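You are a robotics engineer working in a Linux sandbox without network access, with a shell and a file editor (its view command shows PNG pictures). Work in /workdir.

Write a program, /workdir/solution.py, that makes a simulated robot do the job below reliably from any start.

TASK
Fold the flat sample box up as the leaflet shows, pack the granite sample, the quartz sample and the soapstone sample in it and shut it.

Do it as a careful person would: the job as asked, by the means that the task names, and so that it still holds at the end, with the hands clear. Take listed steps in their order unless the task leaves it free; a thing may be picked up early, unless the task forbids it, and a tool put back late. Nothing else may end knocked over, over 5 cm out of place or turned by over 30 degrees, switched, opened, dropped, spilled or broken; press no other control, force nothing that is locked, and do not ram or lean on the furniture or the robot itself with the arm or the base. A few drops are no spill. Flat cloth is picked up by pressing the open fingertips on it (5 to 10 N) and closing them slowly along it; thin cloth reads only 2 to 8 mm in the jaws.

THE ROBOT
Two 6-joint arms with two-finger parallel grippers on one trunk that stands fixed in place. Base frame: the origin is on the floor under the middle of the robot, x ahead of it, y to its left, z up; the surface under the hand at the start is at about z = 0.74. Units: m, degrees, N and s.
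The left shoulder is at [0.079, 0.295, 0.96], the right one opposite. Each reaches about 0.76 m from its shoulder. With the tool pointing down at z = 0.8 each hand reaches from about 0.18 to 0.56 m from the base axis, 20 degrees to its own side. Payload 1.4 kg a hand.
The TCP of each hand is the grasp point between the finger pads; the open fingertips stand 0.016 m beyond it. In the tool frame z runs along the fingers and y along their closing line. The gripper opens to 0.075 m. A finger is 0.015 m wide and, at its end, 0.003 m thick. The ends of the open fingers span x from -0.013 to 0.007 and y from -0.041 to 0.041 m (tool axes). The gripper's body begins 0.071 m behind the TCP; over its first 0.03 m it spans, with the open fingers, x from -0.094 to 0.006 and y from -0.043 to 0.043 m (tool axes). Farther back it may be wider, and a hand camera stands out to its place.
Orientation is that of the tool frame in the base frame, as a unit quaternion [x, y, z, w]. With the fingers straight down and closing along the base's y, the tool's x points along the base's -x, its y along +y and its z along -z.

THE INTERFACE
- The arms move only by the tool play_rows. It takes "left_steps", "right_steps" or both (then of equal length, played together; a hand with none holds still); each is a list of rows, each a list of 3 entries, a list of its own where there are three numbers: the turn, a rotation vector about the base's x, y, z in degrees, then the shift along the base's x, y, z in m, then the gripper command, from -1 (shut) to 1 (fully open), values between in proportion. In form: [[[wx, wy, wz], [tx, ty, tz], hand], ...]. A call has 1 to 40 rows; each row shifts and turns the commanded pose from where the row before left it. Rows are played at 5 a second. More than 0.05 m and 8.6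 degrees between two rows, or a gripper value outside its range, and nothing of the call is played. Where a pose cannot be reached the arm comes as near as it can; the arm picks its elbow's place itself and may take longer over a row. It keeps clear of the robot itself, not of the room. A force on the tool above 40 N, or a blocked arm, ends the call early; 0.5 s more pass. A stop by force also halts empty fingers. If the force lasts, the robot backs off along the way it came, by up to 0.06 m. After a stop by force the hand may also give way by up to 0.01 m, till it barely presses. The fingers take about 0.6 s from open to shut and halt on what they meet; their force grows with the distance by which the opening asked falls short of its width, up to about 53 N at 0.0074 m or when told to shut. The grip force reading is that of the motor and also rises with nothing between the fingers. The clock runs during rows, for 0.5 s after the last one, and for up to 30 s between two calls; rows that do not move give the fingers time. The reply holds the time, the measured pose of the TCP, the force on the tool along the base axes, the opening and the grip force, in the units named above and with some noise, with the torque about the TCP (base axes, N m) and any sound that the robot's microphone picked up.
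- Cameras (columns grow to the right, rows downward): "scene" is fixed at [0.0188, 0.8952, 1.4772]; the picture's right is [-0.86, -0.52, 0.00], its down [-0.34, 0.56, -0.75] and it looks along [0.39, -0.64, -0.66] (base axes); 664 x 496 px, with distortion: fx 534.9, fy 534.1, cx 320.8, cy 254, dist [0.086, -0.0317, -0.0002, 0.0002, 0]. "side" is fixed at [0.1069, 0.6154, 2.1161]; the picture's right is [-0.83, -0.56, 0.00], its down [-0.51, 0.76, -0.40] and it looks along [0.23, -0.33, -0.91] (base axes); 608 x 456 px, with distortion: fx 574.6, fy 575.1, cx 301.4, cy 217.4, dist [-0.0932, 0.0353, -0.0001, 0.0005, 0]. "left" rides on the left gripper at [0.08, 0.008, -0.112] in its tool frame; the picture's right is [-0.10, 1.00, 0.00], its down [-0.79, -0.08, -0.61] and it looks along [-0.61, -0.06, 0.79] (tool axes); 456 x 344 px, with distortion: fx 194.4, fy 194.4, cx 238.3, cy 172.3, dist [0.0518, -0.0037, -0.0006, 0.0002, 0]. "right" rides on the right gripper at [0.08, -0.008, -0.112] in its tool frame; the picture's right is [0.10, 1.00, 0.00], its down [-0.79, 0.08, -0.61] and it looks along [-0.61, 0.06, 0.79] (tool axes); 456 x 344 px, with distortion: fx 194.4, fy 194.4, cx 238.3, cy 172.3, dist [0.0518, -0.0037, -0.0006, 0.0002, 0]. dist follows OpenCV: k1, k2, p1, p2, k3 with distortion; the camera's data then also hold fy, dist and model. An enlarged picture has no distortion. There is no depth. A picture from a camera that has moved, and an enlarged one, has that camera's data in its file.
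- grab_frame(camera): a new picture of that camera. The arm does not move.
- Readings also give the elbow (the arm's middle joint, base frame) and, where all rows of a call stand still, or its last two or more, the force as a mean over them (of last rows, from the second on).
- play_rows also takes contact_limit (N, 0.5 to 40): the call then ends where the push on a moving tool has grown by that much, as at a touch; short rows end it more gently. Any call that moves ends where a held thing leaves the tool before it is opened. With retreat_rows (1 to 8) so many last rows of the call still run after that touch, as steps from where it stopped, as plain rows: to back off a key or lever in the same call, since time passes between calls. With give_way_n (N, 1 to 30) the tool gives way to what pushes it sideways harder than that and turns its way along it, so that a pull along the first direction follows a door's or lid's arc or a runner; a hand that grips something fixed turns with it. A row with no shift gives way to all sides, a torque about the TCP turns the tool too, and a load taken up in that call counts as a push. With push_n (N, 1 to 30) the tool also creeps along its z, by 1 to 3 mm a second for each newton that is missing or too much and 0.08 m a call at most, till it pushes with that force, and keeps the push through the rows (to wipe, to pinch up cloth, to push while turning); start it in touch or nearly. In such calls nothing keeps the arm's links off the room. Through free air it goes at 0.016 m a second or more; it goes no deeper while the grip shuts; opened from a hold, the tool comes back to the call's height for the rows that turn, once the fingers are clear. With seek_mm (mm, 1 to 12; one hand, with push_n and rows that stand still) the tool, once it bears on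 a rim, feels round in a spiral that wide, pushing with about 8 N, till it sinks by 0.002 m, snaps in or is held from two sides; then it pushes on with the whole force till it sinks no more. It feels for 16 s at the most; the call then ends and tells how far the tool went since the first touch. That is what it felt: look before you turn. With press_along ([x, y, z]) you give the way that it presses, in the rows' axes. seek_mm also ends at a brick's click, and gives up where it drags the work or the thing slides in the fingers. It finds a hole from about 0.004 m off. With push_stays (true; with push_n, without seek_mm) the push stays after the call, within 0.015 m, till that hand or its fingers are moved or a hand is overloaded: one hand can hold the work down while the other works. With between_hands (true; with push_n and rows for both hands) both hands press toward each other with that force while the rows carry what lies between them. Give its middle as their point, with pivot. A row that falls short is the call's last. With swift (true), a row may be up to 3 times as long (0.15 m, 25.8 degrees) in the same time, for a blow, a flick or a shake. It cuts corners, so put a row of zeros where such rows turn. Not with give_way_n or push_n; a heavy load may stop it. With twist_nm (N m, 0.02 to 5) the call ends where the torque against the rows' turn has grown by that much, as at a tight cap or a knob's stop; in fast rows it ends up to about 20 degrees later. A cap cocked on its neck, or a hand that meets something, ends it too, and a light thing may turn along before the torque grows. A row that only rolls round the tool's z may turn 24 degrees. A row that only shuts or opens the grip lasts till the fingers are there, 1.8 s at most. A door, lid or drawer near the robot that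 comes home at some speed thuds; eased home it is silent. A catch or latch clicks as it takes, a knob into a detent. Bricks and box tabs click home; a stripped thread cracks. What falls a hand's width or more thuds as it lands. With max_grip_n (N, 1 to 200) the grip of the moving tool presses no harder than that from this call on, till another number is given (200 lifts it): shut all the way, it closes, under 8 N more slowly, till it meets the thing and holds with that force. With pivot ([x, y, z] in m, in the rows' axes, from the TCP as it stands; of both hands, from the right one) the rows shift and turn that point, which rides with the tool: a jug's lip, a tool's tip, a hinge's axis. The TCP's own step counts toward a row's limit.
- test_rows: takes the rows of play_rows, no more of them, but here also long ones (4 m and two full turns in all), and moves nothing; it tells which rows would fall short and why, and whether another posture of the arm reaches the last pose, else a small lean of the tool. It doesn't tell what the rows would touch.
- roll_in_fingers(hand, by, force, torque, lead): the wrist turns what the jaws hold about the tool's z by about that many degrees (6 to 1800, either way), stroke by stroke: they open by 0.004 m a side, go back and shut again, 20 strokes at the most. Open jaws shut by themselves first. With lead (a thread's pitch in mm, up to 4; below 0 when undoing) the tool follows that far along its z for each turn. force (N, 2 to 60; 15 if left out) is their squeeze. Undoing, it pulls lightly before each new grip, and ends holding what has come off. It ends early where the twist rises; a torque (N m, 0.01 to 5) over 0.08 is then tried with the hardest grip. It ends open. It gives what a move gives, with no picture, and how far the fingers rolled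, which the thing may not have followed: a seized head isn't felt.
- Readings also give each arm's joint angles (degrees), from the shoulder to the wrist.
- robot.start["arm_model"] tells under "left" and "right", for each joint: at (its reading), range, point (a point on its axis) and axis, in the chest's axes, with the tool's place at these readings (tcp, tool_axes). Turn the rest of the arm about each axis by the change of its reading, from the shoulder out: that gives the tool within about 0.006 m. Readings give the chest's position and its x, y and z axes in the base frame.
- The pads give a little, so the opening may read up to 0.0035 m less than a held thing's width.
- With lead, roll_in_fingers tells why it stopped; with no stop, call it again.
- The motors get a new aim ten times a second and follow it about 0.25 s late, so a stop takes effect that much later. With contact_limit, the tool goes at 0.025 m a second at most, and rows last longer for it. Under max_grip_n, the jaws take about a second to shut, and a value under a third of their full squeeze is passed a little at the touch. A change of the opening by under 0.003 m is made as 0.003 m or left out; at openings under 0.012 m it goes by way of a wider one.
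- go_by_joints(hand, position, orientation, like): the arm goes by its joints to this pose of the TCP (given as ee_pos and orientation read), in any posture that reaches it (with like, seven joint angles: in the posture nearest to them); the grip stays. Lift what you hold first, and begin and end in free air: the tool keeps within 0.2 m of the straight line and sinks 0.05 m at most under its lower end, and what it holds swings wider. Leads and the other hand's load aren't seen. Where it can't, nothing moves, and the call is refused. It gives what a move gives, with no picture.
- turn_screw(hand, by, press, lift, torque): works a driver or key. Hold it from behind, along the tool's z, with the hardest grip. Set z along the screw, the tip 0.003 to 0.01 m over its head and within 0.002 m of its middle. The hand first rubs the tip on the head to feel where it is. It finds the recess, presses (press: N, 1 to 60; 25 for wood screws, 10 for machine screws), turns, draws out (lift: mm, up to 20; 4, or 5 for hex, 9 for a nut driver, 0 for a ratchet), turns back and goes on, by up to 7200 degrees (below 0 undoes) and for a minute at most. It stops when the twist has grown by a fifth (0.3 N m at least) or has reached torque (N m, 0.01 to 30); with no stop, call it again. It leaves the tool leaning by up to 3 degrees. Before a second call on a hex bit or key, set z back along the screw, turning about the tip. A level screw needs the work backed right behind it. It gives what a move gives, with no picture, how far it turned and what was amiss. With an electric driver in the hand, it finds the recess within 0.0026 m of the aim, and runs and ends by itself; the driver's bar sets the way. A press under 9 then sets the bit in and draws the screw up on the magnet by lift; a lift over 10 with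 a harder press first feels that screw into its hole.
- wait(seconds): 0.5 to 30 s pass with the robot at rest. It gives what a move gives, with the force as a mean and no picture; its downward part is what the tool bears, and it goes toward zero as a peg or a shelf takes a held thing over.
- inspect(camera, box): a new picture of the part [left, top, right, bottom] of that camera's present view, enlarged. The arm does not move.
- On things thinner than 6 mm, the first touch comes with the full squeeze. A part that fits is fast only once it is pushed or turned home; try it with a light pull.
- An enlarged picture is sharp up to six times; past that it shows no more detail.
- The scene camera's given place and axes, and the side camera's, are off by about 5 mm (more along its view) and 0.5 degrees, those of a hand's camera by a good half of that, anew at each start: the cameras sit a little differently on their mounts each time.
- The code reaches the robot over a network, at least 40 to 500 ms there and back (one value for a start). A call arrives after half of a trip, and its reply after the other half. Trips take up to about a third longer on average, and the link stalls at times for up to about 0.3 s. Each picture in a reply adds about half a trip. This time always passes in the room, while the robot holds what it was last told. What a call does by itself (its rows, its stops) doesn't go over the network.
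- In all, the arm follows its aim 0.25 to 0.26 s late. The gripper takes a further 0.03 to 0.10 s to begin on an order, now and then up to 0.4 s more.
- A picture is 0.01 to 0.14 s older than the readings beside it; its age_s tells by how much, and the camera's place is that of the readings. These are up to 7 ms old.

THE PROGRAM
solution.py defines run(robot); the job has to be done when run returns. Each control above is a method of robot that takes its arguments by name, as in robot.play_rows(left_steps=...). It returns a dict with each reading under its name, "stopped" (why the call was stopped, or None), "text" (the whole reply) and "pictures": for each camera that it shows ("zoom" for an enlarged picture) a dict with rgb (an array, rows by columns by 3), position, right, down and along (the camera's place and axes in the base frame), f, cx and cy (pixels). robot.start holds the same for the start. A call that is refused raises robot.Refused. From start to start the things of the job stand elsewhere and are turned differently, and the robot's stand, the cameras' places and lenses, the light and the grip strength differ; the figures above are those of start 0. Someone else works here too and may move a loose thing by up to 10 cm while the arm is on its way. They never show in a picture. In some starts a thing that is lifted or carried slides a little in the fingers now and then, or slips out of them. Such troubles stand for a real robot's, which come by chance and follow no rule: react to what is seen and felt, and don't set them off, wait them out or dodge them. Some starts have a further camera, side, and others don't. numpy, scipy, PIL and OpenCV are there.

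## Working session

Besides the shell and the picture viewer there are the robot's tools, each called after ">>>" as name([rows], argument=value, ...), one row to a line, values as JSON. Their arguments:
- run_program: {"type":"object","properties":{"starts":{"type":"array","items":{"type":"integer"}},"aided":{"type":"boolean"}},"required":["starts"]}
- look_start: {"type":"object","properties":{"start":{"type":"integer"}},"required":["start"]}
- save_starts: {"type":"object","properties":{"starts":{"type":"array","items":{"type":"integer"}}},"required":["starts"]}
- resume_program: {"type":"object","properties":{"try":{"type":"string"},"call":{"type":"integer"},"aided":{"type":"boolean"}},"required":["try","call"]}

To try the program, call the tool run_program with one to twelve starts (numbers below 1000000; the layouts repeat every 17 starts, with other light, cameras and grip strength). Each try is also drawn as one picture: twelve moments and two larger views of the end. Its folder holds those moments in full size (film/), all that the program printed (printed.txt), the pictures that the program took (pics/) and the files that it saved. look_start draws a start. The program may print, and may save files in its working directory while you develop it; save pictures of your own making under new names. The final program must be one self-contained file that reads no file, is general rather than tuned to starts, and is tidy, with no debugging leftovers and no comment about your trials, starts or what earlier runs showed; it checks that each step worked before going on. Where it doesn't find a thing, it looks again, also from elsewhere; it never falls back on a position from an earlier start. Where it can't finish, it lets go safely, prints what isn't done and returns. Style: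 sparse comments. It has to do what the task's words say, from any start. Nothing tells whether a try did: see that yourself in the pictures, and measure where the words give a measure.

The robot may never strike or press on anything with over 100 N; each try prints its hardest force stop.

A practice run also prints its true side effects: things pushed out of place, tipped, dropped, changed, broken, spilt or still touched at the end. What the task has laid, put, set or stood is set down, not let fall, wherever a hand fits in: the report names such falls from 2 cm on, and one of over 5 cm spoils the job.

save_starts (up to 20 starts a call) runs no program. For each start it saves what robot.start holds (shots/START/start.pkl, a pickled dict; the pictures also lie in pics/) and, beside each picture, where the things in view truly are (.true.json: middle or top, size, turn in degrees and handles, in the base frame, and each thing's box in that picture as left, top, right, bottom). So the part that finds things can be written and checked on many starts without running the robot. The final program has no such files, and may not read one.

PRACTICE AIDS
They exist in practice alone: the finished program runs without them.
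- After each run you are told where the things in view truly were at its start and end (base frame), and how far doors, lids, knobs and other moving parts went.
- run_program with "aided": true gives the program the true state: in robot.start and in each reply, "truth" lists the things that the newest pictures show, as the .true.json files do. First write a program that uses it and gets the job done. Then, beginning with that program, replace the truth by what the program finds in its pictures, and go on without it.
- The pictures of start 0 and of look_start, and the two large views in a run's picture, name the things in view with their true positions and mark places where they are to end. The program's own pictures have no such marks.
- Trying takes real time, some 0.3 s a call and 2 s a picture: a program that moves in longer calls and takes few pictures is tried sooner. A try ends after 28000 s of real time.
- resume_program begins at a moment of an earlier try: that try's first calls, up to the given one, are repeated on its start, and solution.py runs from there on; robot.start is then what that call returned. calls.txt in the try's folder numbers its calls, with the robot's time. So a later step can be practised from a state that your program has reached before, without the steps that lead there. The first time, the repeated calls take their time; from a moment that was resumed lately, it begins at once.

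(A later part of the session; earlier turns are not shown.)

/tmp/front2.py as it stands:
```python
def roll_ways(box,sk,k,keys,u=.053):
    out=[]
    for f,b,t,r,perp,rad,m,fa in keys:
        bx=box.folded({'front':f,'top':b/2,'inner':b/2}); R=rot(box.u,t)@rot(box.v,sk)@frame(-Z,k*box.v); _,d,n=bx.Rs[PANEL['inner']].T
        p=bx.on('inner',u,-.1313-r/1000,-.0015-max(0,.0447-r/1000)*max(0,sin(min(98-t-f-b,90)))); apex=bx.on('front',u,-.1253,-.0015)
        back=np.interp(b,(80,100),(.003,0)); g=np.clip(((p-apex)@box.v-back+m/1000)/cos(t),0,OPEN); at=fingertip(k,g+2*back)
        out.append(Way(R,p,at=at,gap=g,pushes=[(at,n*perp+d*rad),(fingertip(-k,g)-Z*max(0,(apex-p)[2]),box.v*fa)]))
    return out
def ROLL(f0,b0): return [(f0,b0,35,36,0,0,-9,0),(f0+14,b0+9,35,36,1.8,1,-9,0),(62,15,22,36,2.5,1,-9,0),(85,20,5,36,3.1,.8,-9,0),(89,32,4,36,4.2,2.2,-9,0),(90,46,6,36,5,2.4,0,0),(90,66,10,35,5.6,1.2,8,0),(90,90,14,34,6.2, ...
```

```bash
cd /workdir; cat src/f_motion.py src/g_plan.py; cat dev/wrap.py
```

```text
# ---------------------------------------------------------------- motion

OPEN = 0.075


def fingertip(side, gap, x=0.):
    """Inner corner of a fingertip in the tool frame."""
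    return np.array([x, side * gap / 2, TIP])


class Way:
    """A true pose of the tool, with its opening and the pushes that it is to give."""

    def __init__(self, R, point, at=(0, 0, 0), gap=None, pushes=()):
        self.R, self.p, self.gap, self.pushes = R, point - R @ at, gap, pushes

    def moved(self, shift, gap=None):
        return Way(self.R, self.p + shift, gap=self.gap if gap is None else gap)


class Hand:
    """Turns true poses into commands for a soft arm, and its readings into joint angles."""

    def __init__(self, start, name):
        self.name, self.arm = name, Arm(start, name)
        self.lead, self.load, self.asked = np.zeros(6), np.zeros(6), OPEN
        self.read(start)
        self.halt()
        camera = View(start['pictures'][name])
        p, R = self.pose
        self.mount = R.T @ (camera.p - p), R.T @ camera.R

    def read(self, reply):
        if self.name + '_ee_pos' in reply:
            R = Rotation.from_quat(reply[self.name + '_orientation']).as_matrix()
            self.pose = np.array(reply[self.name + '_ee_pos']), R
            self.q = (self.arm.ik(*self.pose)[0] + np.radians(reply[self.name + '_joint angles'])[self.arm.joints]) / 2
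            self.gap, self.squeeze = reply[self.name + '_opening'], reply[self.name + '_gripper_force']
            self.force = np.array(reply[self.name + '_contact_force'])

    def halt(self):
        self.aim, self.goal, self.load = self.q.copy(), self.q.copy(), np.zeros(6)
        self.trim = np.zeros(6)

    @property
    def posture(self):
        lag = self.goal - self.q
        load = self.load + SERVO * (lag - np.clip(lag, -FRICTION / 2, FRICTION / 2))
        return self.q + self.arm.sag(self.q) - PLAY * self.lead - GEAR * load

    def command(self, q, pushes=()):
        self.load = self.arm.torque(q, pushes)
        goal = q - self.arm.sag(q) + GEAR * self.load
        self.lead = np.clip(self.lead + (goal - self.goal) / np.radians(.15), -1, 1)
        self.goal = goal
        return goal + self.load / SERVO + (.9 * FRICTION + PLAY) * self.lead + self.trim

    def step(self, q):
        (p0, R0), (p1, R1) = self.arm.fk(self.aim), self.arm.fk(q)
        self.aim = q
        return np.degrees(rlog(R1 @ R0.T)), p1 - p0


class Body:
    """The robot's two hands and its cameras."""

    def __init__(self, robot):
        self.robot = robot
        self.hands = {name: Hand(robot.start, name) for name in SIDE}
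        self.fixed = {name: View(picture) for name, picture in robot.start['pictures'].items() if name not in SIDE}
        self.world = World({n: h.arm for n, h in self.hands.items()}, {n: h.posture for n, h in self.hands.items()})

    def call(self, control, **arguments):
        reply = getattr(self.robot, control)(**arguments)
        for hand in self.hands.values():
            hand.read(reply)
        return reply

    def here(self, name):
        hand = self.hands[name]
        p, R = self.world.tool(name, hand.posture)
        return Way(R, p, gap=hand.asked)

    def play(self, aims, pace=.02, turn=6., **options):
        """Play joint aims and openings, as many for each hand; tells whether all were played."""
        rows = {name: [] for name in aims}
        for row in zip(*aims.values()):
            moves = [self.hands[name].step(q) for name, (q, _) in zip(aims, row)]
            n = int(max(max(norm(w) / turn, norm(d) / pace) for w, d in moves)) + 1
            for name, (_, gap), (w, d) in zip(aims, row, moves):
                hand = self.hands[name]
                gaps = np.linspace(hand.asked, hand.asked if gap is None else np.clip(gap, 0, OPEN), n + 1)[1:]
                rows[name] += [[(w / n).tolist(), (d / n).tolist(), float(2 * g / OPEN - 1)] for g in gaps]
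                hand.asked = gaps[-1]
        total = len(next(iter(rows.values())))
        for part in np.array_split(np.arange(total), (total + 39) // 40):
            reply = self.call('play_rows', **{name + '_steps': rows[name][part[0]:part[-1] + 1] for name in rows}, **options)
            if reply['stopped'] or any('out of reach' in key for key in reply):
                for name in SIDE if reply['stopped'] else rows:
                    self.hands[name].halt()
                return False
        return True

    def follow(self, paths, **options):
        aims = {}
        for name, ways in paths.items():
            aims[name] = []
            for way in ways:
                q, margin = self.world.joints(name, way.p, way.R)
                if margin < -3:
                    raise Trouble('the %s hand cannot reach its work' % name)
                aims[name].append((q, way))
        return self.play({name: [(self.hands[name].command(q, way.pushes), way.gap) for q, way in aims[name]]
                          for name in aims}, **options)

    def glide(self, name, way, step=.012, **options):
        """Move on a straight line, easing the pushes in."""
        here = self.here(name)
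        w = rlog(way.R @ here.R.T)
        n = int(max(norm(way.p - here.p) / step, norm(w) / .1)) + 1
        ways = [Way(rexp(w * t) @ here.R, here.p + (way.p - here.p) * t, gap=way.gap, pushes=way.pushes)
                for t in np.linspace(0, 1, n + 1)[1:]]
        return self.follow({name: ways}, **options)

    def settle(self, name, way, tolerance=.0008):
        """Work the friction's lag out of a pose in free air."""
        hand = self.hands[name]
        self.glide(name, way)
        for _ in range(3):
            here = self.here(name)
            if norm(here.p - way.p) + .05 * norm(rlog(here.R @ way.R.T)) < tolerance:
                break
            miss = self.world.joints(name, way.p, way.R)[0] - hand.posture
            off = abs(miss) > np.radians(.07)
            stuck = off & (miss * hand.lead > 0)
            hand.trim += np.clip(miss, -.02, .02) * np.where(stuck, 1, .5 * off)
            hand.lead = np.where(off, np.sign(miss), hand.lead)
            self.follow({name: [way]})

    def jaws(self, name, gap, rows=1, **options):
        return self.play({name: [(self.hands[name].aim, gap)] * rows}, **options)

    def view(self, name, picture):
        view = View(picture)
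        view.name = name
        view.mount = self.hands[name].mount if name in SIDE else (self.fixed[name].p, self.fixed[name].R)
        view.postures = {n: (h.posture, h.gap) for n, h in self.hands.items()}
        return self.world.aim(view)

    def picture(self, name, around=None):
        """A picture of a camera, enlarged to the given points if there are any."""
        if around is None:
            return self.view(name, self.call('grab_frame', camera=name)['pictures'][name])
        camera = self.fixed[name]
        uv = camera.project(around)
        low, high = np.clip(uv.min(0) - 12, 0, camera.size - 60), np.clip(uv.max(0) + 12, 60, camera.size)
        reply = self.call('inspect', camera=name, box=[int(v) for v in np.r_[low, np.maximum(high, low + 60)]])
        return self.view(name, reply['pictures']['zoom'])
# ---------------------------------------------------------------- clearance and travel

class Planner(Body):
    """Keeps the arms off the table, the card, the other things and each other."""

    def solid(self, name, q, gap):
        p, R = self.world.tool(name, q)
        centres, radii = self.hands[name].arm.link_balls(q)
        points = (SHUT_CLOUD + CLOUD_SPREAD * gap) @ R.T + p
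        return np.vstack([points, centres]), np.r_[np.zeros(len(points)), radii]

    def standing(self, name):
        return self.solid(name, self.hands[name].posture, self.hands[name].gap)

    def clearance(self, solid, box, other=None, working=False, skip=()):
        """Least distance to anything; the fingers of a working hand may touch the card and the table."""
        P, r = solid
        n = len(SHUT_CLOUD)
        body = np.r_[SHUT_CLOUD[:, 2] < -.05 if working else np.ones(n, bool), np.ones(len(P) - n, bool)]
        card = box.distance(P[body], skip) - r[body]
        moving = np.r_[:n, n + 8:len(P)]
        mount = norm(np.maximum(P[moving][:, ::2] - [.14, .93], 0)) - r[moving]
        least = min(card.min(), (P[body, 2] - r[body]).min() - TABLE, mount.min(), (self.room.distance(P) - r).min(),
                    (cdist(P[:n], P[n:n + 6]) - r[n:n + 6]).min())
        if other is not None:
            least = min(least, (cdist(P, other[0]) - r[:, None] - other[1]).min() - .025)
        return least

    def rate(self, name, ways, boxes, other=None, skip=(), enough=-9.):
        """How comfortably a hand can take these poses: 1 is ample, below 0 it cannot."""
        joints = [self.world.joints(name, way.p, way.R) for way in ways]
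        worth = min(1., min(margin for _, margin in joints) / 12)
        for (q, _), way, box in zip(joints, ways, itertools.cycle(boxes)):
            if worth > enough:
                worth = min(worth, self.clearance(self.solid(name, q, way.gap), box, other, True, skip) / .015)
        return worth

    def travel(self, name, way):
        """Go through free air, by way of higher poses where the direct way is not clear."""
        hand, box, other = self.hands[name], self.world.box, self.standing(OTHER[name])
        gap = max(hand.gap, hand.asked if way.gap is None else way.gap)
        ends = [hand.posture, self.world.joints(name, way.p, way.R)[0]]

        def free(q):
            return self.clearance(self.solid(name, q, gap), box, other)

        def between(stops):
            return [a + (b - a) * t for a, b in zip(stops, stops[1:])
                    for t in np.linspace(0, 1, int(abs(b - a).max() / .08) + 2)[1:]]

        def raised(q, by):
            return q - np.radians(by) * np.array([0, 1, .3, -1.3 if q[3] + np.radians(by) < 1.2 else 0, 0, 0])

        routes = [ends] + [[ends[0], raised(ends[0], a), raised(ends[1], b), ends[1]]
                           for a, b in ((6, 6), (12, 12), (4, 20), (20, 4), (20, 20), (30, 30), (42, 42))]
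        for base in (ends[0][0], ends[1][0], (ends[0][0] + ends[1][0]) / 2):
            for roll in (ends[0][5], ends[1][5]):
                high = np.r_[base, np.radians([-10, 85, 55, 90]), roll]
                routes.append([ends[0], raised(ends[0], 15), high, raised(ends[1], 15), ends[1]])
        floor = [free(q) - .003 for q in ends]
        best = None
        for route in routes:
            qs = between(route)
            spare = min(free(q) - min(.025, *[f + .04 * abs(q - e).max() for f, e in zip(floor, ends)]) for q in qs)
            if best is None or spare > best[0]:
                best = spare, qs
            if spare > 0:
                break
        if best[0] < -.02:
            raise Trouble('the %s hand finds no free way' % name)
        if not self.play({name: [(hand.command(q), way.gap) for q in best[1]]}, pace=.04, turn=8):
            raise Trouble('the %s hand was stopped on its way' % name)


# ================================================================ development harness
import pickle, glob, sys, io, traceback, time
np.set_printoptions(precision=4,suppress=True,linewidth=200)
LOG=open('log.txt','w')
def log(*a): print(*a,file=LOG,flush=True)
def fmt(v,n=1): return '['+' '.join('%.*f'%(n,x) for x in np.ravel(v))+']'
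TRUE_NAME={'flap':'lid flap','front':'front wall','top':'wall top','inner':'inner wall','back':'back wall','left':'left side','right':'right side','left wing':'left lid wing','right wing':'right lid wing'}
class Proxy:
    def __init__(s,robot):
        s.r=robot; s.start=robot.start; s.Refused=robot.Refused; s.n=0; s.T={}; s.fresh={}; s.clock=0; s.note(robot.start)
    def note(s,r):
        if 'truth' in r:
            s.fresh={t['name'].replace('flat sample box ',''):t for t in r['truth']}; s.T.update(s.fresh)
        s.clock=r.get('clock',getattr(s,'clock',0))
    def __getattr__(s,name):
        if name.startswith('_'): raise AttributeError(name)
        def f(**k):
            s.n+=1; r=getattr(s.r,name)(**k); s.note(r)
            odd={a:b for a,b in r.items() if a not in s.start and a not in('truth','pictures') and not any(w in a for w in('stops so far','stopped','allow a turn','taken','times;','mean force','mean_force'))}
            if r.get('stopped') or odd: log('   #%d'%s.n,name,'STOP' if r.get('stopped') else '',str(r.get('stopped') or '')[:160],str(odd)[:260])
            for line in r.get('text','').split('\n'):
                if any(w in line.lower() for w in ('click','sound','heard','thud','crack','snap')): log('   #%d'%s.n,'SOUND',line[:200])
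            return r
        return f
    def angles(s): return {n:s.T[TRUE_NAME.get(n,n)]['now'] for n in NAMES[1:] if 'now' in s.T.get(TRUE_NAME.get(n,n),{})}
def short(d): return ' '.join('%s=%.0f'%(''.join(w[0] for w in n.split()) if ' ' in n else n,a) for n,a in d.items() if abs(a)>.9)
class _P(pickle.Pickler):
    def persistent_id(s,o):
        if isinstance(o,Proxy): return 'robot'
        if isinstance(o,type) and globals().get(o.__name__) is o and o.__name__ not in('Rotation','cKDTree'): return o.__name__
    def reducer_override(s,o):
        c=type(o)
        if not isinstance(o,(type,Proxy)) and globals().get(c.__name__) is c and hasattr(o,'__dict__') and c.__name__ not in('Rotation','cKDTree'):
            import copyreg; return copyreg._reconstructor,(c,object,None),o.__dict__
        return NotImplemented
class _U(pickle.Unpickler):
    def persistent_load(s,i): return s.robot if i=='robot' else globals()[i]
def checkpoint(B,tag):
    r=B.robot; _P(open('ck_%d.pkl'%r.n,'wb')).dump((B,r.n,r.T,list(r.start))); log('== checkpoint',tag,'call',r.n,'t',r.clock,'|',short(r.angles()))
def restore(robot,run,n):
    u=_U(open(glob.glob('/workdir/runs/%s*/ck_%d.pkl'%(run,n))[0],'rb')); u.robot=robot
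    B,robot.n,T,keys=u.load(); robot.T={**T,**robot.T}; robot.start={**dict.fromkeys(keys),**robot.start}; return B
def dump(o,name): _P(open(name,'wb')).dump(o)
```

```bash
cd /workdir; cat dev/tools.py dev/crease.py dev/front.py dev/front2.py
```

```text
def travel0(B,h,way,gap=None):
    H=B.hands[h]; q1=B.world.joints(h,way.p,way.R)[0]; q0=H.posture
    B.play({h:[(H.command(q0+(q1-q0)*t),way.gap) for t in np.linspace(0,1,int(abs(q1-q0).max()/.08)+2)[1:]]},pace=.045,turn=8)
def look0(B,cams,tag=''):
    box=B.world.box; V=[B.picture(c,None if c in SIDE else box.rim()) for c in cams if c in SIDE or c in B.fixed]
    s=B.world.fit(V); box=B.world.box; t=B.robot.T['flat sample box']
    log('look',tag,cams,'%.2f'%s,'box err',fmt((box.p-t['centre'])[:2]*1000),'yaw %.1f'%(box.yaw-t['yaw']),short(box.angle)); return V
def boot(robot):
    B=Body(robot); W=B.world; t=robot.T['flat sample box']; W.put(t['centre'],t['yaw'],.002,1)
    for h in SIDE: W.fit_mount(B.view(h,robot.start['pictures'][h]),B.hands[h].gap)
    travel0(B,'right',Way(DOWN,np.array([.28,-.3,.98]))); box=W.box
    for u,v,a,tl in((0,-.02,0,0),(-.05,.1,50,20),(.03,.08,-50,-20),(0,.1,170,10)):
        R=rot(X,tl)@rot(Z,a)@DOWN; p=box.at(u,v,.13)
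        if W.joints('left',p,R)[1]<3: continue
        travel0(B,'left',Way(R,p)); look0(B,['left']+(['scene','side'] if a==50 else []))
    return B
def state(B,h,tag,at=None,pic=True):
    r=B.robot; w=B.here(h); box=B.world.box; H=B.hands[h]
    if pic: B.picture('scene',w.p+grid(*[(-.05,.05)]*3))
    t=r.T['flat sample box']
    log(tag,'#%d'%r.n,'tips',*[fmt((w.p+w.R@fingertip(s,H.gap)-box.p)@box.R*1000) for s in(1,-1)],'gap %.1f sq %.0f'%(H.gap*1000,H.squeeze),'F',fmt(H.force@box.R,0),'|',short(r.angles()),fmt(np.array(t['centre'])*1000,0),t['yaw'],t['tilt'])
class Room0:
    def __init__(s,T):
        b=T['stone sample board']; s.c=np.array(b['centre']); s.R=rot(Z,b['yaw'])
    def distance(s,P):
        return norm(np.maximum(abs((P-s.c)@s.R)-[.12,.0625,.028],0))
def sync(B,names=None):
    for n,a in B.robot.angles().items():
        if names is None or n in names: B.world.expect(n,a,1.5)
def best(B,options,boxes,other=None,skip=()):
    top=(-9,None)
    for cost,h,ways,tag in options:
        w=B.rate(h,ways,boxes,other,skip,top[0]+cost)-cost
        if w>top[0]: top=(w,h,ways,tag)
    log('best %.2f'%top[0],top[1],top[3]); return top[1:]
def pinch_way(box,name,uv,d,k,gap,press=0,back=0):
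    R=box.Rs[PANEL[name]]; R=frame(R@np.r_[d,0],k*R[:,2])
    return Way(R,box.on(name,*uv)-R[:,2]*back,gap=gap,pushes=[(TIP*Z,-Z*press)])
def rise(B,h,d=.06):
    w=B.here(h); B.glide(h,w.moved(Z*d),step=.02)
def holds(box,spots,force,wide=True):
    out=[]
    for (u,v),lean,az,k in itertools.product(spots,(0,15,28) if wide else (10,25,40,52),range(0,360,30),(1,-1)):
        if lean==0 and k<0: continue
        d=box.R@[cos(az),sin(az),0]; z=d*sin(lean)-Z*cos(lean); across=np.cross(Z,d)
        R=frame(z,k*(across if wide else np.cross(z,across))); gap=.07 if wide else 0
        tip=np.array([.007*np.sign(-R[2,0])*(abs(R[2,0])>.05),.003*np.sign(-R[2,1])*(not wide),TIP])
        out.append((lean/300,Way(R,box.at(u,v,THICK),at=tip,gap=gap,pushes=[(tip,-Z*force)]),(u,v,lean,az,k)))
    return out
def swept(B,h,ways):
    S=[B.solid(h,B.world.joints(h,w.p,w.R)[0],w.gap) for w in ways]; P=np.vstack([s[0] for s in S]); r=np.concatenate([s[1] for s in S])
    _,i=np.unique(np.c_[np.round(P/.02),r],axis=0,return_index=True); return P[i],r[i]
def brace(B,h,options,other,boxes):
    t0=time.time(); O=[]
    for cost,w,tag in options:
        m=B.world.joints(h,w.p,w.R)[1]
        if m>3: O.append((min(1,m/12)-cost,cost,w,tag))
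    O.sort(key=lambda o:-o[0]); top=(-9,None,None)
    for bound,cost,w,tag in O:
        if bound<=top[0]: break
        c=np.array([[0,0,0],[-.045,0,-.08],[.05,0,-.115]])@w.R.T+w.p
        if ((cdist(c,other[0])-other[1]).min()-.04)/.015-cost<=top[0]: continue
        rim=boxes[0].rim(); rim=rim[rim[:,2]>TABLE+.012]; fd=finger_distance((rim-w.p)@w.R,w.gap).min()/.015
        if fd-cost<=top[0]: continue
        v=B.rate(h,[w]*len(boxes),boxes,other,(),top[0]+cost); v=min(v,fd)-cost
        if v>top[0]: top=(v,w,tag)
    log('brace',h,'%.2f'%top[0],top[2],len(O),'%.1fs'%(time.time()-t0)); return top[1]
def press(B,h,w):
    B.travel(h,w.moved(Z*.05)); B.glide(h,w.moved(Z*.008)); B.follow({h:[w.moved(0*Z),w,w]},pace=.01)
def track(B,h,ways,every=2,tag=None,extra=None,most=6,gain=.6,**kw):
    H=B.hands[h]; extra=np.zeros(3) if extra is None else extra
    for i in range(0,len(ways),every):
        part=[Way(w.R,w.p,gap=w.gap,pushes=list(w.pushes)+[(Z*TIP,extra)]) for w in ways[i:i+every]]; ok=B.follow({h:part},**kw); w=part[-1]
        here=B.here(h); box=B.world.box; miss=w.p+w.R@Z*TIP-here.p-here.R@Z*TIP
        if tag: log(tag,i,'miss',fmt(miss@box.R*1000),'gap %.1f/%.1f sq %.0f'%(H.gap*1000,H.asked*1000,H.squeeze),'extra',fmt(extra@box.R),short({n:a for n,a in B.robot.angles().items() if n in WATCH}))
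        if not ok: log('not ok')
        p,R,P,A=H.arm.chain(H.q); J=np.cross(A,p+R@Z*TIP-P)
        extra=extra+gain*np.linalg.solve(J.T@(J/SERVO[:,None]),miss); extra*=min(1,most/max(norm(extra),1e-9))
    return extra
WATCH=('front','top','inner')
def posed(box,p,yaw):
    s=box.state.copy(); s[:2]=p[:2]; s[5]=np.radians(yaw); return Box(s)
def drag(B,goal,yaw):
    W=B.world; box=W.box; O=[]; T=np.linspace(0,1,5)
    path=lambda box,T:[posed(box,box.p[:2]+(goal-box.p[:2])*t,box.yaw+(yaw-box.yaw)*t) for t in T]
    grip=lambda b,name,sk,k,gap: pinch_way(b,name,(SIDE[name]*.134,0),(-SIDE[name]*cos(sk),sin(sk)),k,gap)
    for h,name,sk,k in itertools.product(SIDE,SIDE,(0,20,-20),(1,-1)): O.append((abs(sk)/100+(h=='right')*.05,h,[grip(b,name,sk,k,.003) for b in path(box,T)],(name,sk,k)))
    h,_,t=best(B,O,path(box,T)); w=grip(box,*t,.03); B.travel(h,w.moved(Z*.05)); B.glide(h,w); B.jaws(h,0,max_grip_n=35)
    B.follow({h:[grip(b,*t,0) for b in path(box,np.linspace(0,1,14)[1:])]}); B.jaws(h,.03,max_grip_n=200); rise(B,h); W.put(goal,yaw); look0(B,[h,'scene'])
def ear_ways(box,name,lean,tilt,angles):
    wall=name.split()[0]; s=SIDE[wall]; e=-1 if 'front' in name else 1; k=-s*e; k*=int(np.sign(frame(-Z,-k*s*box.u)[:,0]@box.v*-e)); inward=-s*box.u; out=e*box.v
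    H0=box.folded({wall:86}).on(wall,s*.125,e*.0786); R=rot(box.u,lean)@rot(box.v,tilt)@frame(-Z,k*inward); ways=[]
    for a in angles:
        b=.036*sin(a)+.002*(a>90); g=max(0,b+np.interp(a,(120,155),(.01,.002)))
        f=(inward*cos(a)-out*sin(a))*np.interp(a,(0,60,120,150),(0,1.3,1.3,0))
        ways.append(Way(R,H0+inward*b+out*.036*cos(a),at=[0,k*g/2,.004],gap=g,pushes=[(fingertip(k,g),f)]))
    return ways
def wrap_ear(B,h,name,t):
    W=B.world; w=ear_ways(W.box,name,*t,[-35])[0]; B.travel(h,w.moved(Z*.05)); W.disturb(.003,1); look0(B,[h]); box=W.box
    B.settle(h,ear_ways(box,name,*t,[-35])[0],.002); track(B,h,ear_ways(box,name,*t,np.linspace(-25,158,18)),6,'ear',pace=.012); state(B,h,'over'); B.call('wait',seconds=2)
    B.follow({h:ear_ways(box,name,*t,np.linspace(145,60,7))}); rise(B,h,.05); W.expect(name,85,6); state(B,h,'done '+name)
PARK={'left':Way(DOWN,np.array([.25,.5,.95])),'right':Way(DOWN,np.array([.28,-.3,.95]))}
DEPTH={'left':.0428,'right':.0428,'left wing':.034,'right wing':.034,'flap':.034,'inner':.0447}
def pry_edge(name,th):
    L=DEPTH[name]; a=OPEN-.006-L
    e=np.array([a+L*cos(th)+.0015*sin(th),L*sin(th)-.0015*cos(th)-.0015]); return np.degrees(np.arctan2(e[1],e[0])),norm(e)
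def pry_way(box,name,along,skew,k,tau,gap,up=0,N=0,T=0*Z,ask=None,seat=0,P=0):
    piv,ax,out=box.folded({'top':0} if name=='inner' else {}).hinge(name); piv=piv+ax*along-out*.003*(name=='inner'); a=OPEN-.006-DEPTH[name]
    R=rot(ax,tau)@rot(out,skew)@frame(-Z,k*out); x=.007*np.sign(-R[2,0])*min(1,abs(skew)/3)
    inner,outer=fingertip(-k,gap,x),fingertip(k,gap,x)
    return Way(R,piv-out*a+Z*(.0015+up),at=inner+[0,-k*.003*np.clip(tau/5,0,1),0],gap=gap if ask is None else ask,pushes=[(inner,-Z*N-T),(outer,T-Z*seat-out*P)])
def pry(B,h,name,t,stages=((36,13),(78,13))):
    W=B.world; H=B.hands[h]; robot=B.robot; edge=lambda th: pry_edge(name,th); way=lambda *a,**k: pry_way(box,name,*t,*a,**k); box=W.box
    B.travel(h,way(-2.3,OPEN,.08)); W.disturb(); look0(B,[h]); box=W.box
    B.glide(h,way(-2.3,OPEN,.015)); look0(B,[h]); box=W.box; ax=box.hinge(name)[1]; lift=lambda th,T: rot(ax,th)@Z*T
    B.settle(h,way(-2.3,OPEN,.004))
    B.follow({h:[way(-2.3,OPEN,0,3,seat=3),way(-2.3,OPEN,0,16,seat=8)]},pace=.01)
    rest=0; top=0
    for goal,squeeze in stages:
        for attempt in range(3):
            g0=edge(rest)[0]+2.3
            B.jaws(h,0,max_grip_n=squeeze+(0,-3,2)[attempt]); seen=[(H.gap,H.squeeze)]; th=rest
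            while th<goal:
                ths=th+np.arange(1,7); ways=[way(edge(t)[0]-g0,edge(t)[1]*cos(g0),0,25,lift(t,6*min(1,(t-rest)/4)),0,P=8*min(1,(t-rest)/6)) for t in ths]
                B.follow({h:ways},pace=.01); seen.append((H.gap,H.squeeze))
                if H.gap<seen[0][0]-(edge(rest)[1]-edge(ths[-1])[1])-.007: break
                th=ths[-1]
            top=max(top,th)
            state(B,h,'top'); B.follow({h:[way(edge(th)[0]-g0,OPEN,0,18)]},max_grip_n=200)
            B.follow({h:[way(t,OPEN,0,12) for t in np.linspace(edge(th)[0]-g0,-2.3,4)[1:]]+[way(-2.3,OPEN,0,16,seat=6)]})
            state(B,h,'%s stage %d got %d %s'%(name,goal,th,' '.join('%.1f/%.0f'%(g*1000,s) for g,s in seen)))
            rest=robot.angles()[name]+(robot.angles()['top'] if name=='inner' else 0)
            if top>=goal-7: break
    B.follow({h:[way(-2.3,OPEN,0)]}); H.trim*=0; rise(B,h)
def front_ways(box,sk,k,states):
    out=[];bs=[]
    for f,b,t,m,F in states:
        bx=box.folded({'front':f,'top':b/2,'inner':b/2}); R=rot(box.u,t)@rot(box.v,sk)@frame(-Z,k*box.v)
        p=bx.on('inner',0,-.161,-.002); apex=bx.on('front',0,-.1253,-.0015); n=bx.Rs[PANEL['inner']][:,2]
        g=np.clip(((p-apex)@box.v+m)/cos(t),0,OPEN)
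        out.append(Way(R,p,at=fingertip(k,g),gap=g,pushes=[(fingertip(k,g),n*F)])); bs.append(bx)
    return out,bs
def keyed(keys,steps):
    keys=np.array(keys,float); return [a+(b-a)*t for a,b,n in zip(keys,keys[1:],steps) for t in np.linspace(0,1,n+1)[1:]]

def plane_ways(box,sk,k,side,keys):
    out=[]
    for v,z,t,g,fv,fz,av in keys:
        R=rot(box.u,t)@rot(box.v,sk)@frame(-Z,k*box.v); at=fingertip(side*k,g/1000)
        out.append(Way(R,box.at(0,v/1000,z/1000),at=at,gap=g/1000,pushes=[(at,box.R@[0,fv,fz]),(fingertip(-side*k,g/1000),box.v*av)]))
    return out
def arc(angles,t,g,F): return [(-81.5-37*cos(a)-1.5*sin(a),1.5+37*sin(a)-1.5*cos(a),t,g,F(a)*sin(a),F(a)*cos(a),0) for a in angles]
def over(b,r,t,m):
    H2=np.array([-81.5+6*sin(b/2),45.3+6*cos(b/2)]); d=np.array([sin(b),cos(b)]); n=np.array([cos(b),-sin(b)]); p=H2+r*d-1.5*n
    g=max(0,(p[0]+83+m)/cos(t)); F=5*(.25*b-4)/(r+3)*n+2*d*(b<100); zA=p[1]-g*sin(t)
    av=max(0,(230-(F[0]*p[1]-F[1]*(p[0]+81.5)))/max(zA,30))*(m<4)
    return (*p,t,g,*F,av)
LIFT=[(-179,.6,12,55,0,-6,0),(-173,.6,12,55,6,-6,0),(-173,1,12,55,5,0,0),(-172,8,14,55,5,.6,0),(-169,20,18,55,4.8,.6,0),(-160,38,22,55,4.5,.3,0),(-146,55,24,55,4,.3,0),(-131,66,24,55,3.5,.5,0)]
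UNDER=[(-180,8,32,0,0,0,0),(-150,8,32,0,1,0,0),(-122,9,32,0,3,0,0)]
PUSH=arc(np.arange(20,91,10),32,0,lambda a:1.5+4.2*a/90)
ROUND=[PUSH[-1],(-83,45,32,0,5,1,0),(-80,52,32,8,4.5,0,0),over(45,8,32,10),over(68,16,32,10),over(90,22,30,10),over(105,27,23,3),over(125,30,13,0),over(150,32,5,0),over(170,33,2,-1)]
class Lever:
    """One finger pins the parent panel, the other takes the free edge round the crease."""
    TILT=30
    def __init__(s,box,name,stance,rest):
        s.along,s.skew,s.k=stance; s.L=DEPTH[name]; s.rest=rest
        piv,s.ax,s.out=box.hinge(name); s.a=min(s.L+.003,OPEN-.006-s.L*cos(max(rest-6,0)))
        s.pin=piv+s.ax*s.along-s.out*s.a+Z*THICK/2; s.tilt0=np.clip(s.chord(rest)[0]-11,-2.3,s.TILT)
    def chord(s,th):
        e=np.array([s.a+s.L*cos(th)+.0015*sin(th),s.L*sin(th)-.0015*cos(th)-.0015]); return np.degrees(np.arctan2(e[1],e[0])),norm(e)
    def shape(s,th):
        slope,length=s.chord(th); tilt=min(s.TILT,s.tilt0+slope-s.chord(s.rest)[0])
        if th>90+tilt: return tilt,(s.a*sin(th)+.0015*(1+cos(th)))/sin(th-tilt)
        return tilt,length*cos(slope-tilt)
    def way(s,tilt,gap,up=0,N=0,T=0*Z,ask=None,seat=0,P=0):
        R=rot(s.ax,tilt)@rot(s.out,s.skew)@frame(-Z,s.k*s.out); x=.007*np.sign(-R[2,0])*min(1,abs(s.skew)/3)
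        inner,outer=fingertip(-s.k,gap,x),fingertip(s.k,gap,x)
        return Way(R,s.pin+Z*up,at=inner+[0,-s.k*.003*np.clip(tilt/5,0,1),0],gap=gap if ask is None else ask,pushes=[(inner,-Z*N-T),(outer,T-Z*seat-s.out*P)])
    def bent(s,th,ask=None):
        tilt,gap=s.shape(th); share=min(1,(th-s.rest)/(5+.6*s.rest))
        return s.way(tilt,gap,0,24,rot(s.ax,th)@Z*6*share,gap-.002*(th<120) if ask is None else ask,P=np.interp(th,(60,130),(8,3))*share)
def crease_plan(B,name):
    box=B.world.box; bs=[box.folded({name:a}) for a in(0,80,150)]; O=[]
    for h,s in itertools.product(SIDE,itertools.product((0,.025,-.025),(0,8,-8,16,-16),(1,-1))):
        O.append((abs(s[1])/50+abs(s[0])*3,h,[Lever(box,name,s,0).bent(0),Lever(box,name,s,14).bent(80),Lever(box,name,s,70).bent(160)],s))
    h,_,s=best(B,O,bs); return h,s
SPRING=((0,10,27,45,78,105,148,170),(0,0,9,20,42,58,83,96))
def crease(B,name,want,squeeze=15):
    W=B.world; robot=B.robot; h,s=crease_plan(B,name); H=B.hands[h]; B.travel(h,Lever(W.box,name,s,0).way(-2.3,OPEN,.06)); W.disturb(); look0(B,[h])
    for attempt in range(9):
        rest=max(W.box.angle[name],0)
        if rest>want-3: break
        V=Lever(W.box,name,s,rest); B.glide(h,V.way(V.tilt0,OPEN,.015)); W.disturb(.003,1); look0(B,[h]); V=Lever(W.box,name,s,rest); t0=V.tilt0; seat=(t0<-2)*1.
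        B.settle(h,V.way(t0,OPEN,.004),.0015); B.follow({h:[V.way(t0,OPEN,0,3,seat=3*seat),V.way(t0,OPEN,0,16,seat=8*seat)]},pace=.01); th=rest; seen=[]
        if rest<12:
            B.jaws(h,0,max_grip_n=squeeze); slack=H.gap-V.shape(rest)[1]; seen=[(H.gap,H.squeeze)]
            while th<35 and slack>-.012:
                ok=B.follow({h:[V.bent(t,0) for t in th+np.arange(1.5,10,1.5)]},pace=.01); seen.append((H.gap,H.squeeze))
                if not ok or H.gap<V.shape(th+9)[1]+slack-.007: th+=4; break
                th+=9
        else:
            goal=min(np.interp(want,*SPRING[::-1]),80 if rest<33 else 180 if V.a>V.L else 125); n=int((goal-rest)/3)+2
            ok=B.follow({h:[V.bent(t) for t in np.linspace(rest,goal,n)]},pace=.01); th=goal; seen=[(H.gap,H.squeeze),(V.shape(th)[1],0)]
            if ok and goal>125: B.call('wait',seconds=2)
        state(B,h,'%s rest %.0f to %.0f %s'%(name,rest,th,' '.join('%.1f/%.0f'%(g*1000,q) for g,q in seen)))
        tilt=V.shape(th)[0]; B.follow({h:[V.way(tilt,g,0,14) for g in np.linspace(H.gap,OPEN,int((OPEN-H.gap)/.012)+2)[1:]]+[V.way(tilt,OPEN,0,3),V.way(tilt,OPEN,.015)]},max_grip_n=200); H.trim*=0
        W.disturb(.003,1); W.expect(name,max(rest,np.interp(th,*SPRING)),4); look0(B,[h,'scene'],'true %.0f'%robot.angles()[name])
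    rise(B,h); state(B,h,'end'); checkpoint(B,name)
def front_plan(B,h):
    box=B.world.box; O=[]
    F=lambda f,b: box.folded({'front':f,'top':b/2,'inner':b/2}); bs=[F(0,0),F(22,43),F(90,25),F(90,90),F(90,170)]
    for sk,k in itertools.product((0,12,-12),(1,-1)):
        O.append((abs(sk)/100,h,plane_ways(box,sk,k,-1,[LIFT[0]])+plane_ways(box,sk,k,1,[UNDER[-1],PUSH[-1],ROUND[5],ROUND[-1]]),(sk,k)))
    _,ways,t=best(B,O,bs); return t,brace(B,OTHER[h],holds(box,grid((-.04,-.02,0,.02,.04),(0,.015,.03)),22,False),swept(B,h,ways),[box])
def erect(B,h,t):
    W=B.world; w=plane_ways(W.box,*t,-1,[(-180,8,12,55,0,0,0)])[0]; B.travel(h,w.moved(Z*.05)); W.disturb(.004,1); look0(B,[h]); box=W.box
    B.settle(h,plane_ways(box,*t,-1,[(-179,4,12,55,0,0,0)])[0],.001); checkpoint(B,'ready')
    track(B,h,plane_ways(box,*t,-1,[LIFT[0]]*3+keyed(LIFT,(3,3,2,2,2,3,3))),3,'lift',gain=0,pace=.008); state(B,h,'lifted')
    B.follow({h:plane_ways(box,*t,-1,[(-150,62,24,55,1,0,0),(-165,70,24,55,0,0,0),(-195,70,28,20,0,0,0),(-200,50,32,0,0,0,0),(-195,15,32,0,0,0,0)])}); B.hands[h].trim*=0; state(B,h,'released')
def roll(B,h,t):
    box=B.world.box; B.settle(h,plane_ways(box,*t,1,[(-190,8,32,0,0,0,0)])[0],.002)
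    track(B,h,plane_ways(box,*t,1,keyed(UNDER,(2,4))),2,'under',gain=0,pace=.01); state(B,h,'under')
    e=track(B,h,plane_ways(box,*t,1,PUSH),2,'push',pace=.01); state(B,h,'pushed'); checkpoint(B,'pushed %s'%e)
    track(B,h,plane_ways(box,*t,1,keyed(ROUND,(1,1,2,2,2,2,2,2,2))),2,'round',extra=e*.5,pace=.008); state(B,h,'rolled'); checkpoint(B,'rolled')
def roll_ways(box,sk,k,keys,u=0):
    out=[]
    for f,a,b,t,r,perp,rad,m,fa in keys:
        bx=box.folded({'front':f,'top':a,'inner':b}); R=rot(box.u,t)@rot(box.v,sk)@frame(-Z,k*box.v); _,d,n=bx.Rs[PANEL['inner']].T
        p=bx.on('inner',u,-.1313-r/1000,-.0015-max(0,.0417-r/1000)*max(0,sin(min(98-t-f-a-b,90)))); apex=bx.on('front',u,-.1253,-.0015)
        back=np.interp(a+b,(80,100),(.003,0)); g=np.clip(((p-apex)@box.v-back+m/1000)/cos(t),0,OPEN); at=fingertip(k,g+2*back)
        out.append(Way(R,p,at=at,gap=g,pushes=[(at,n*perp+d*rad),(fingertip(-k,g)-Z*max(0,(apex-p)[2]),box.v*fa)]))
    return out
```

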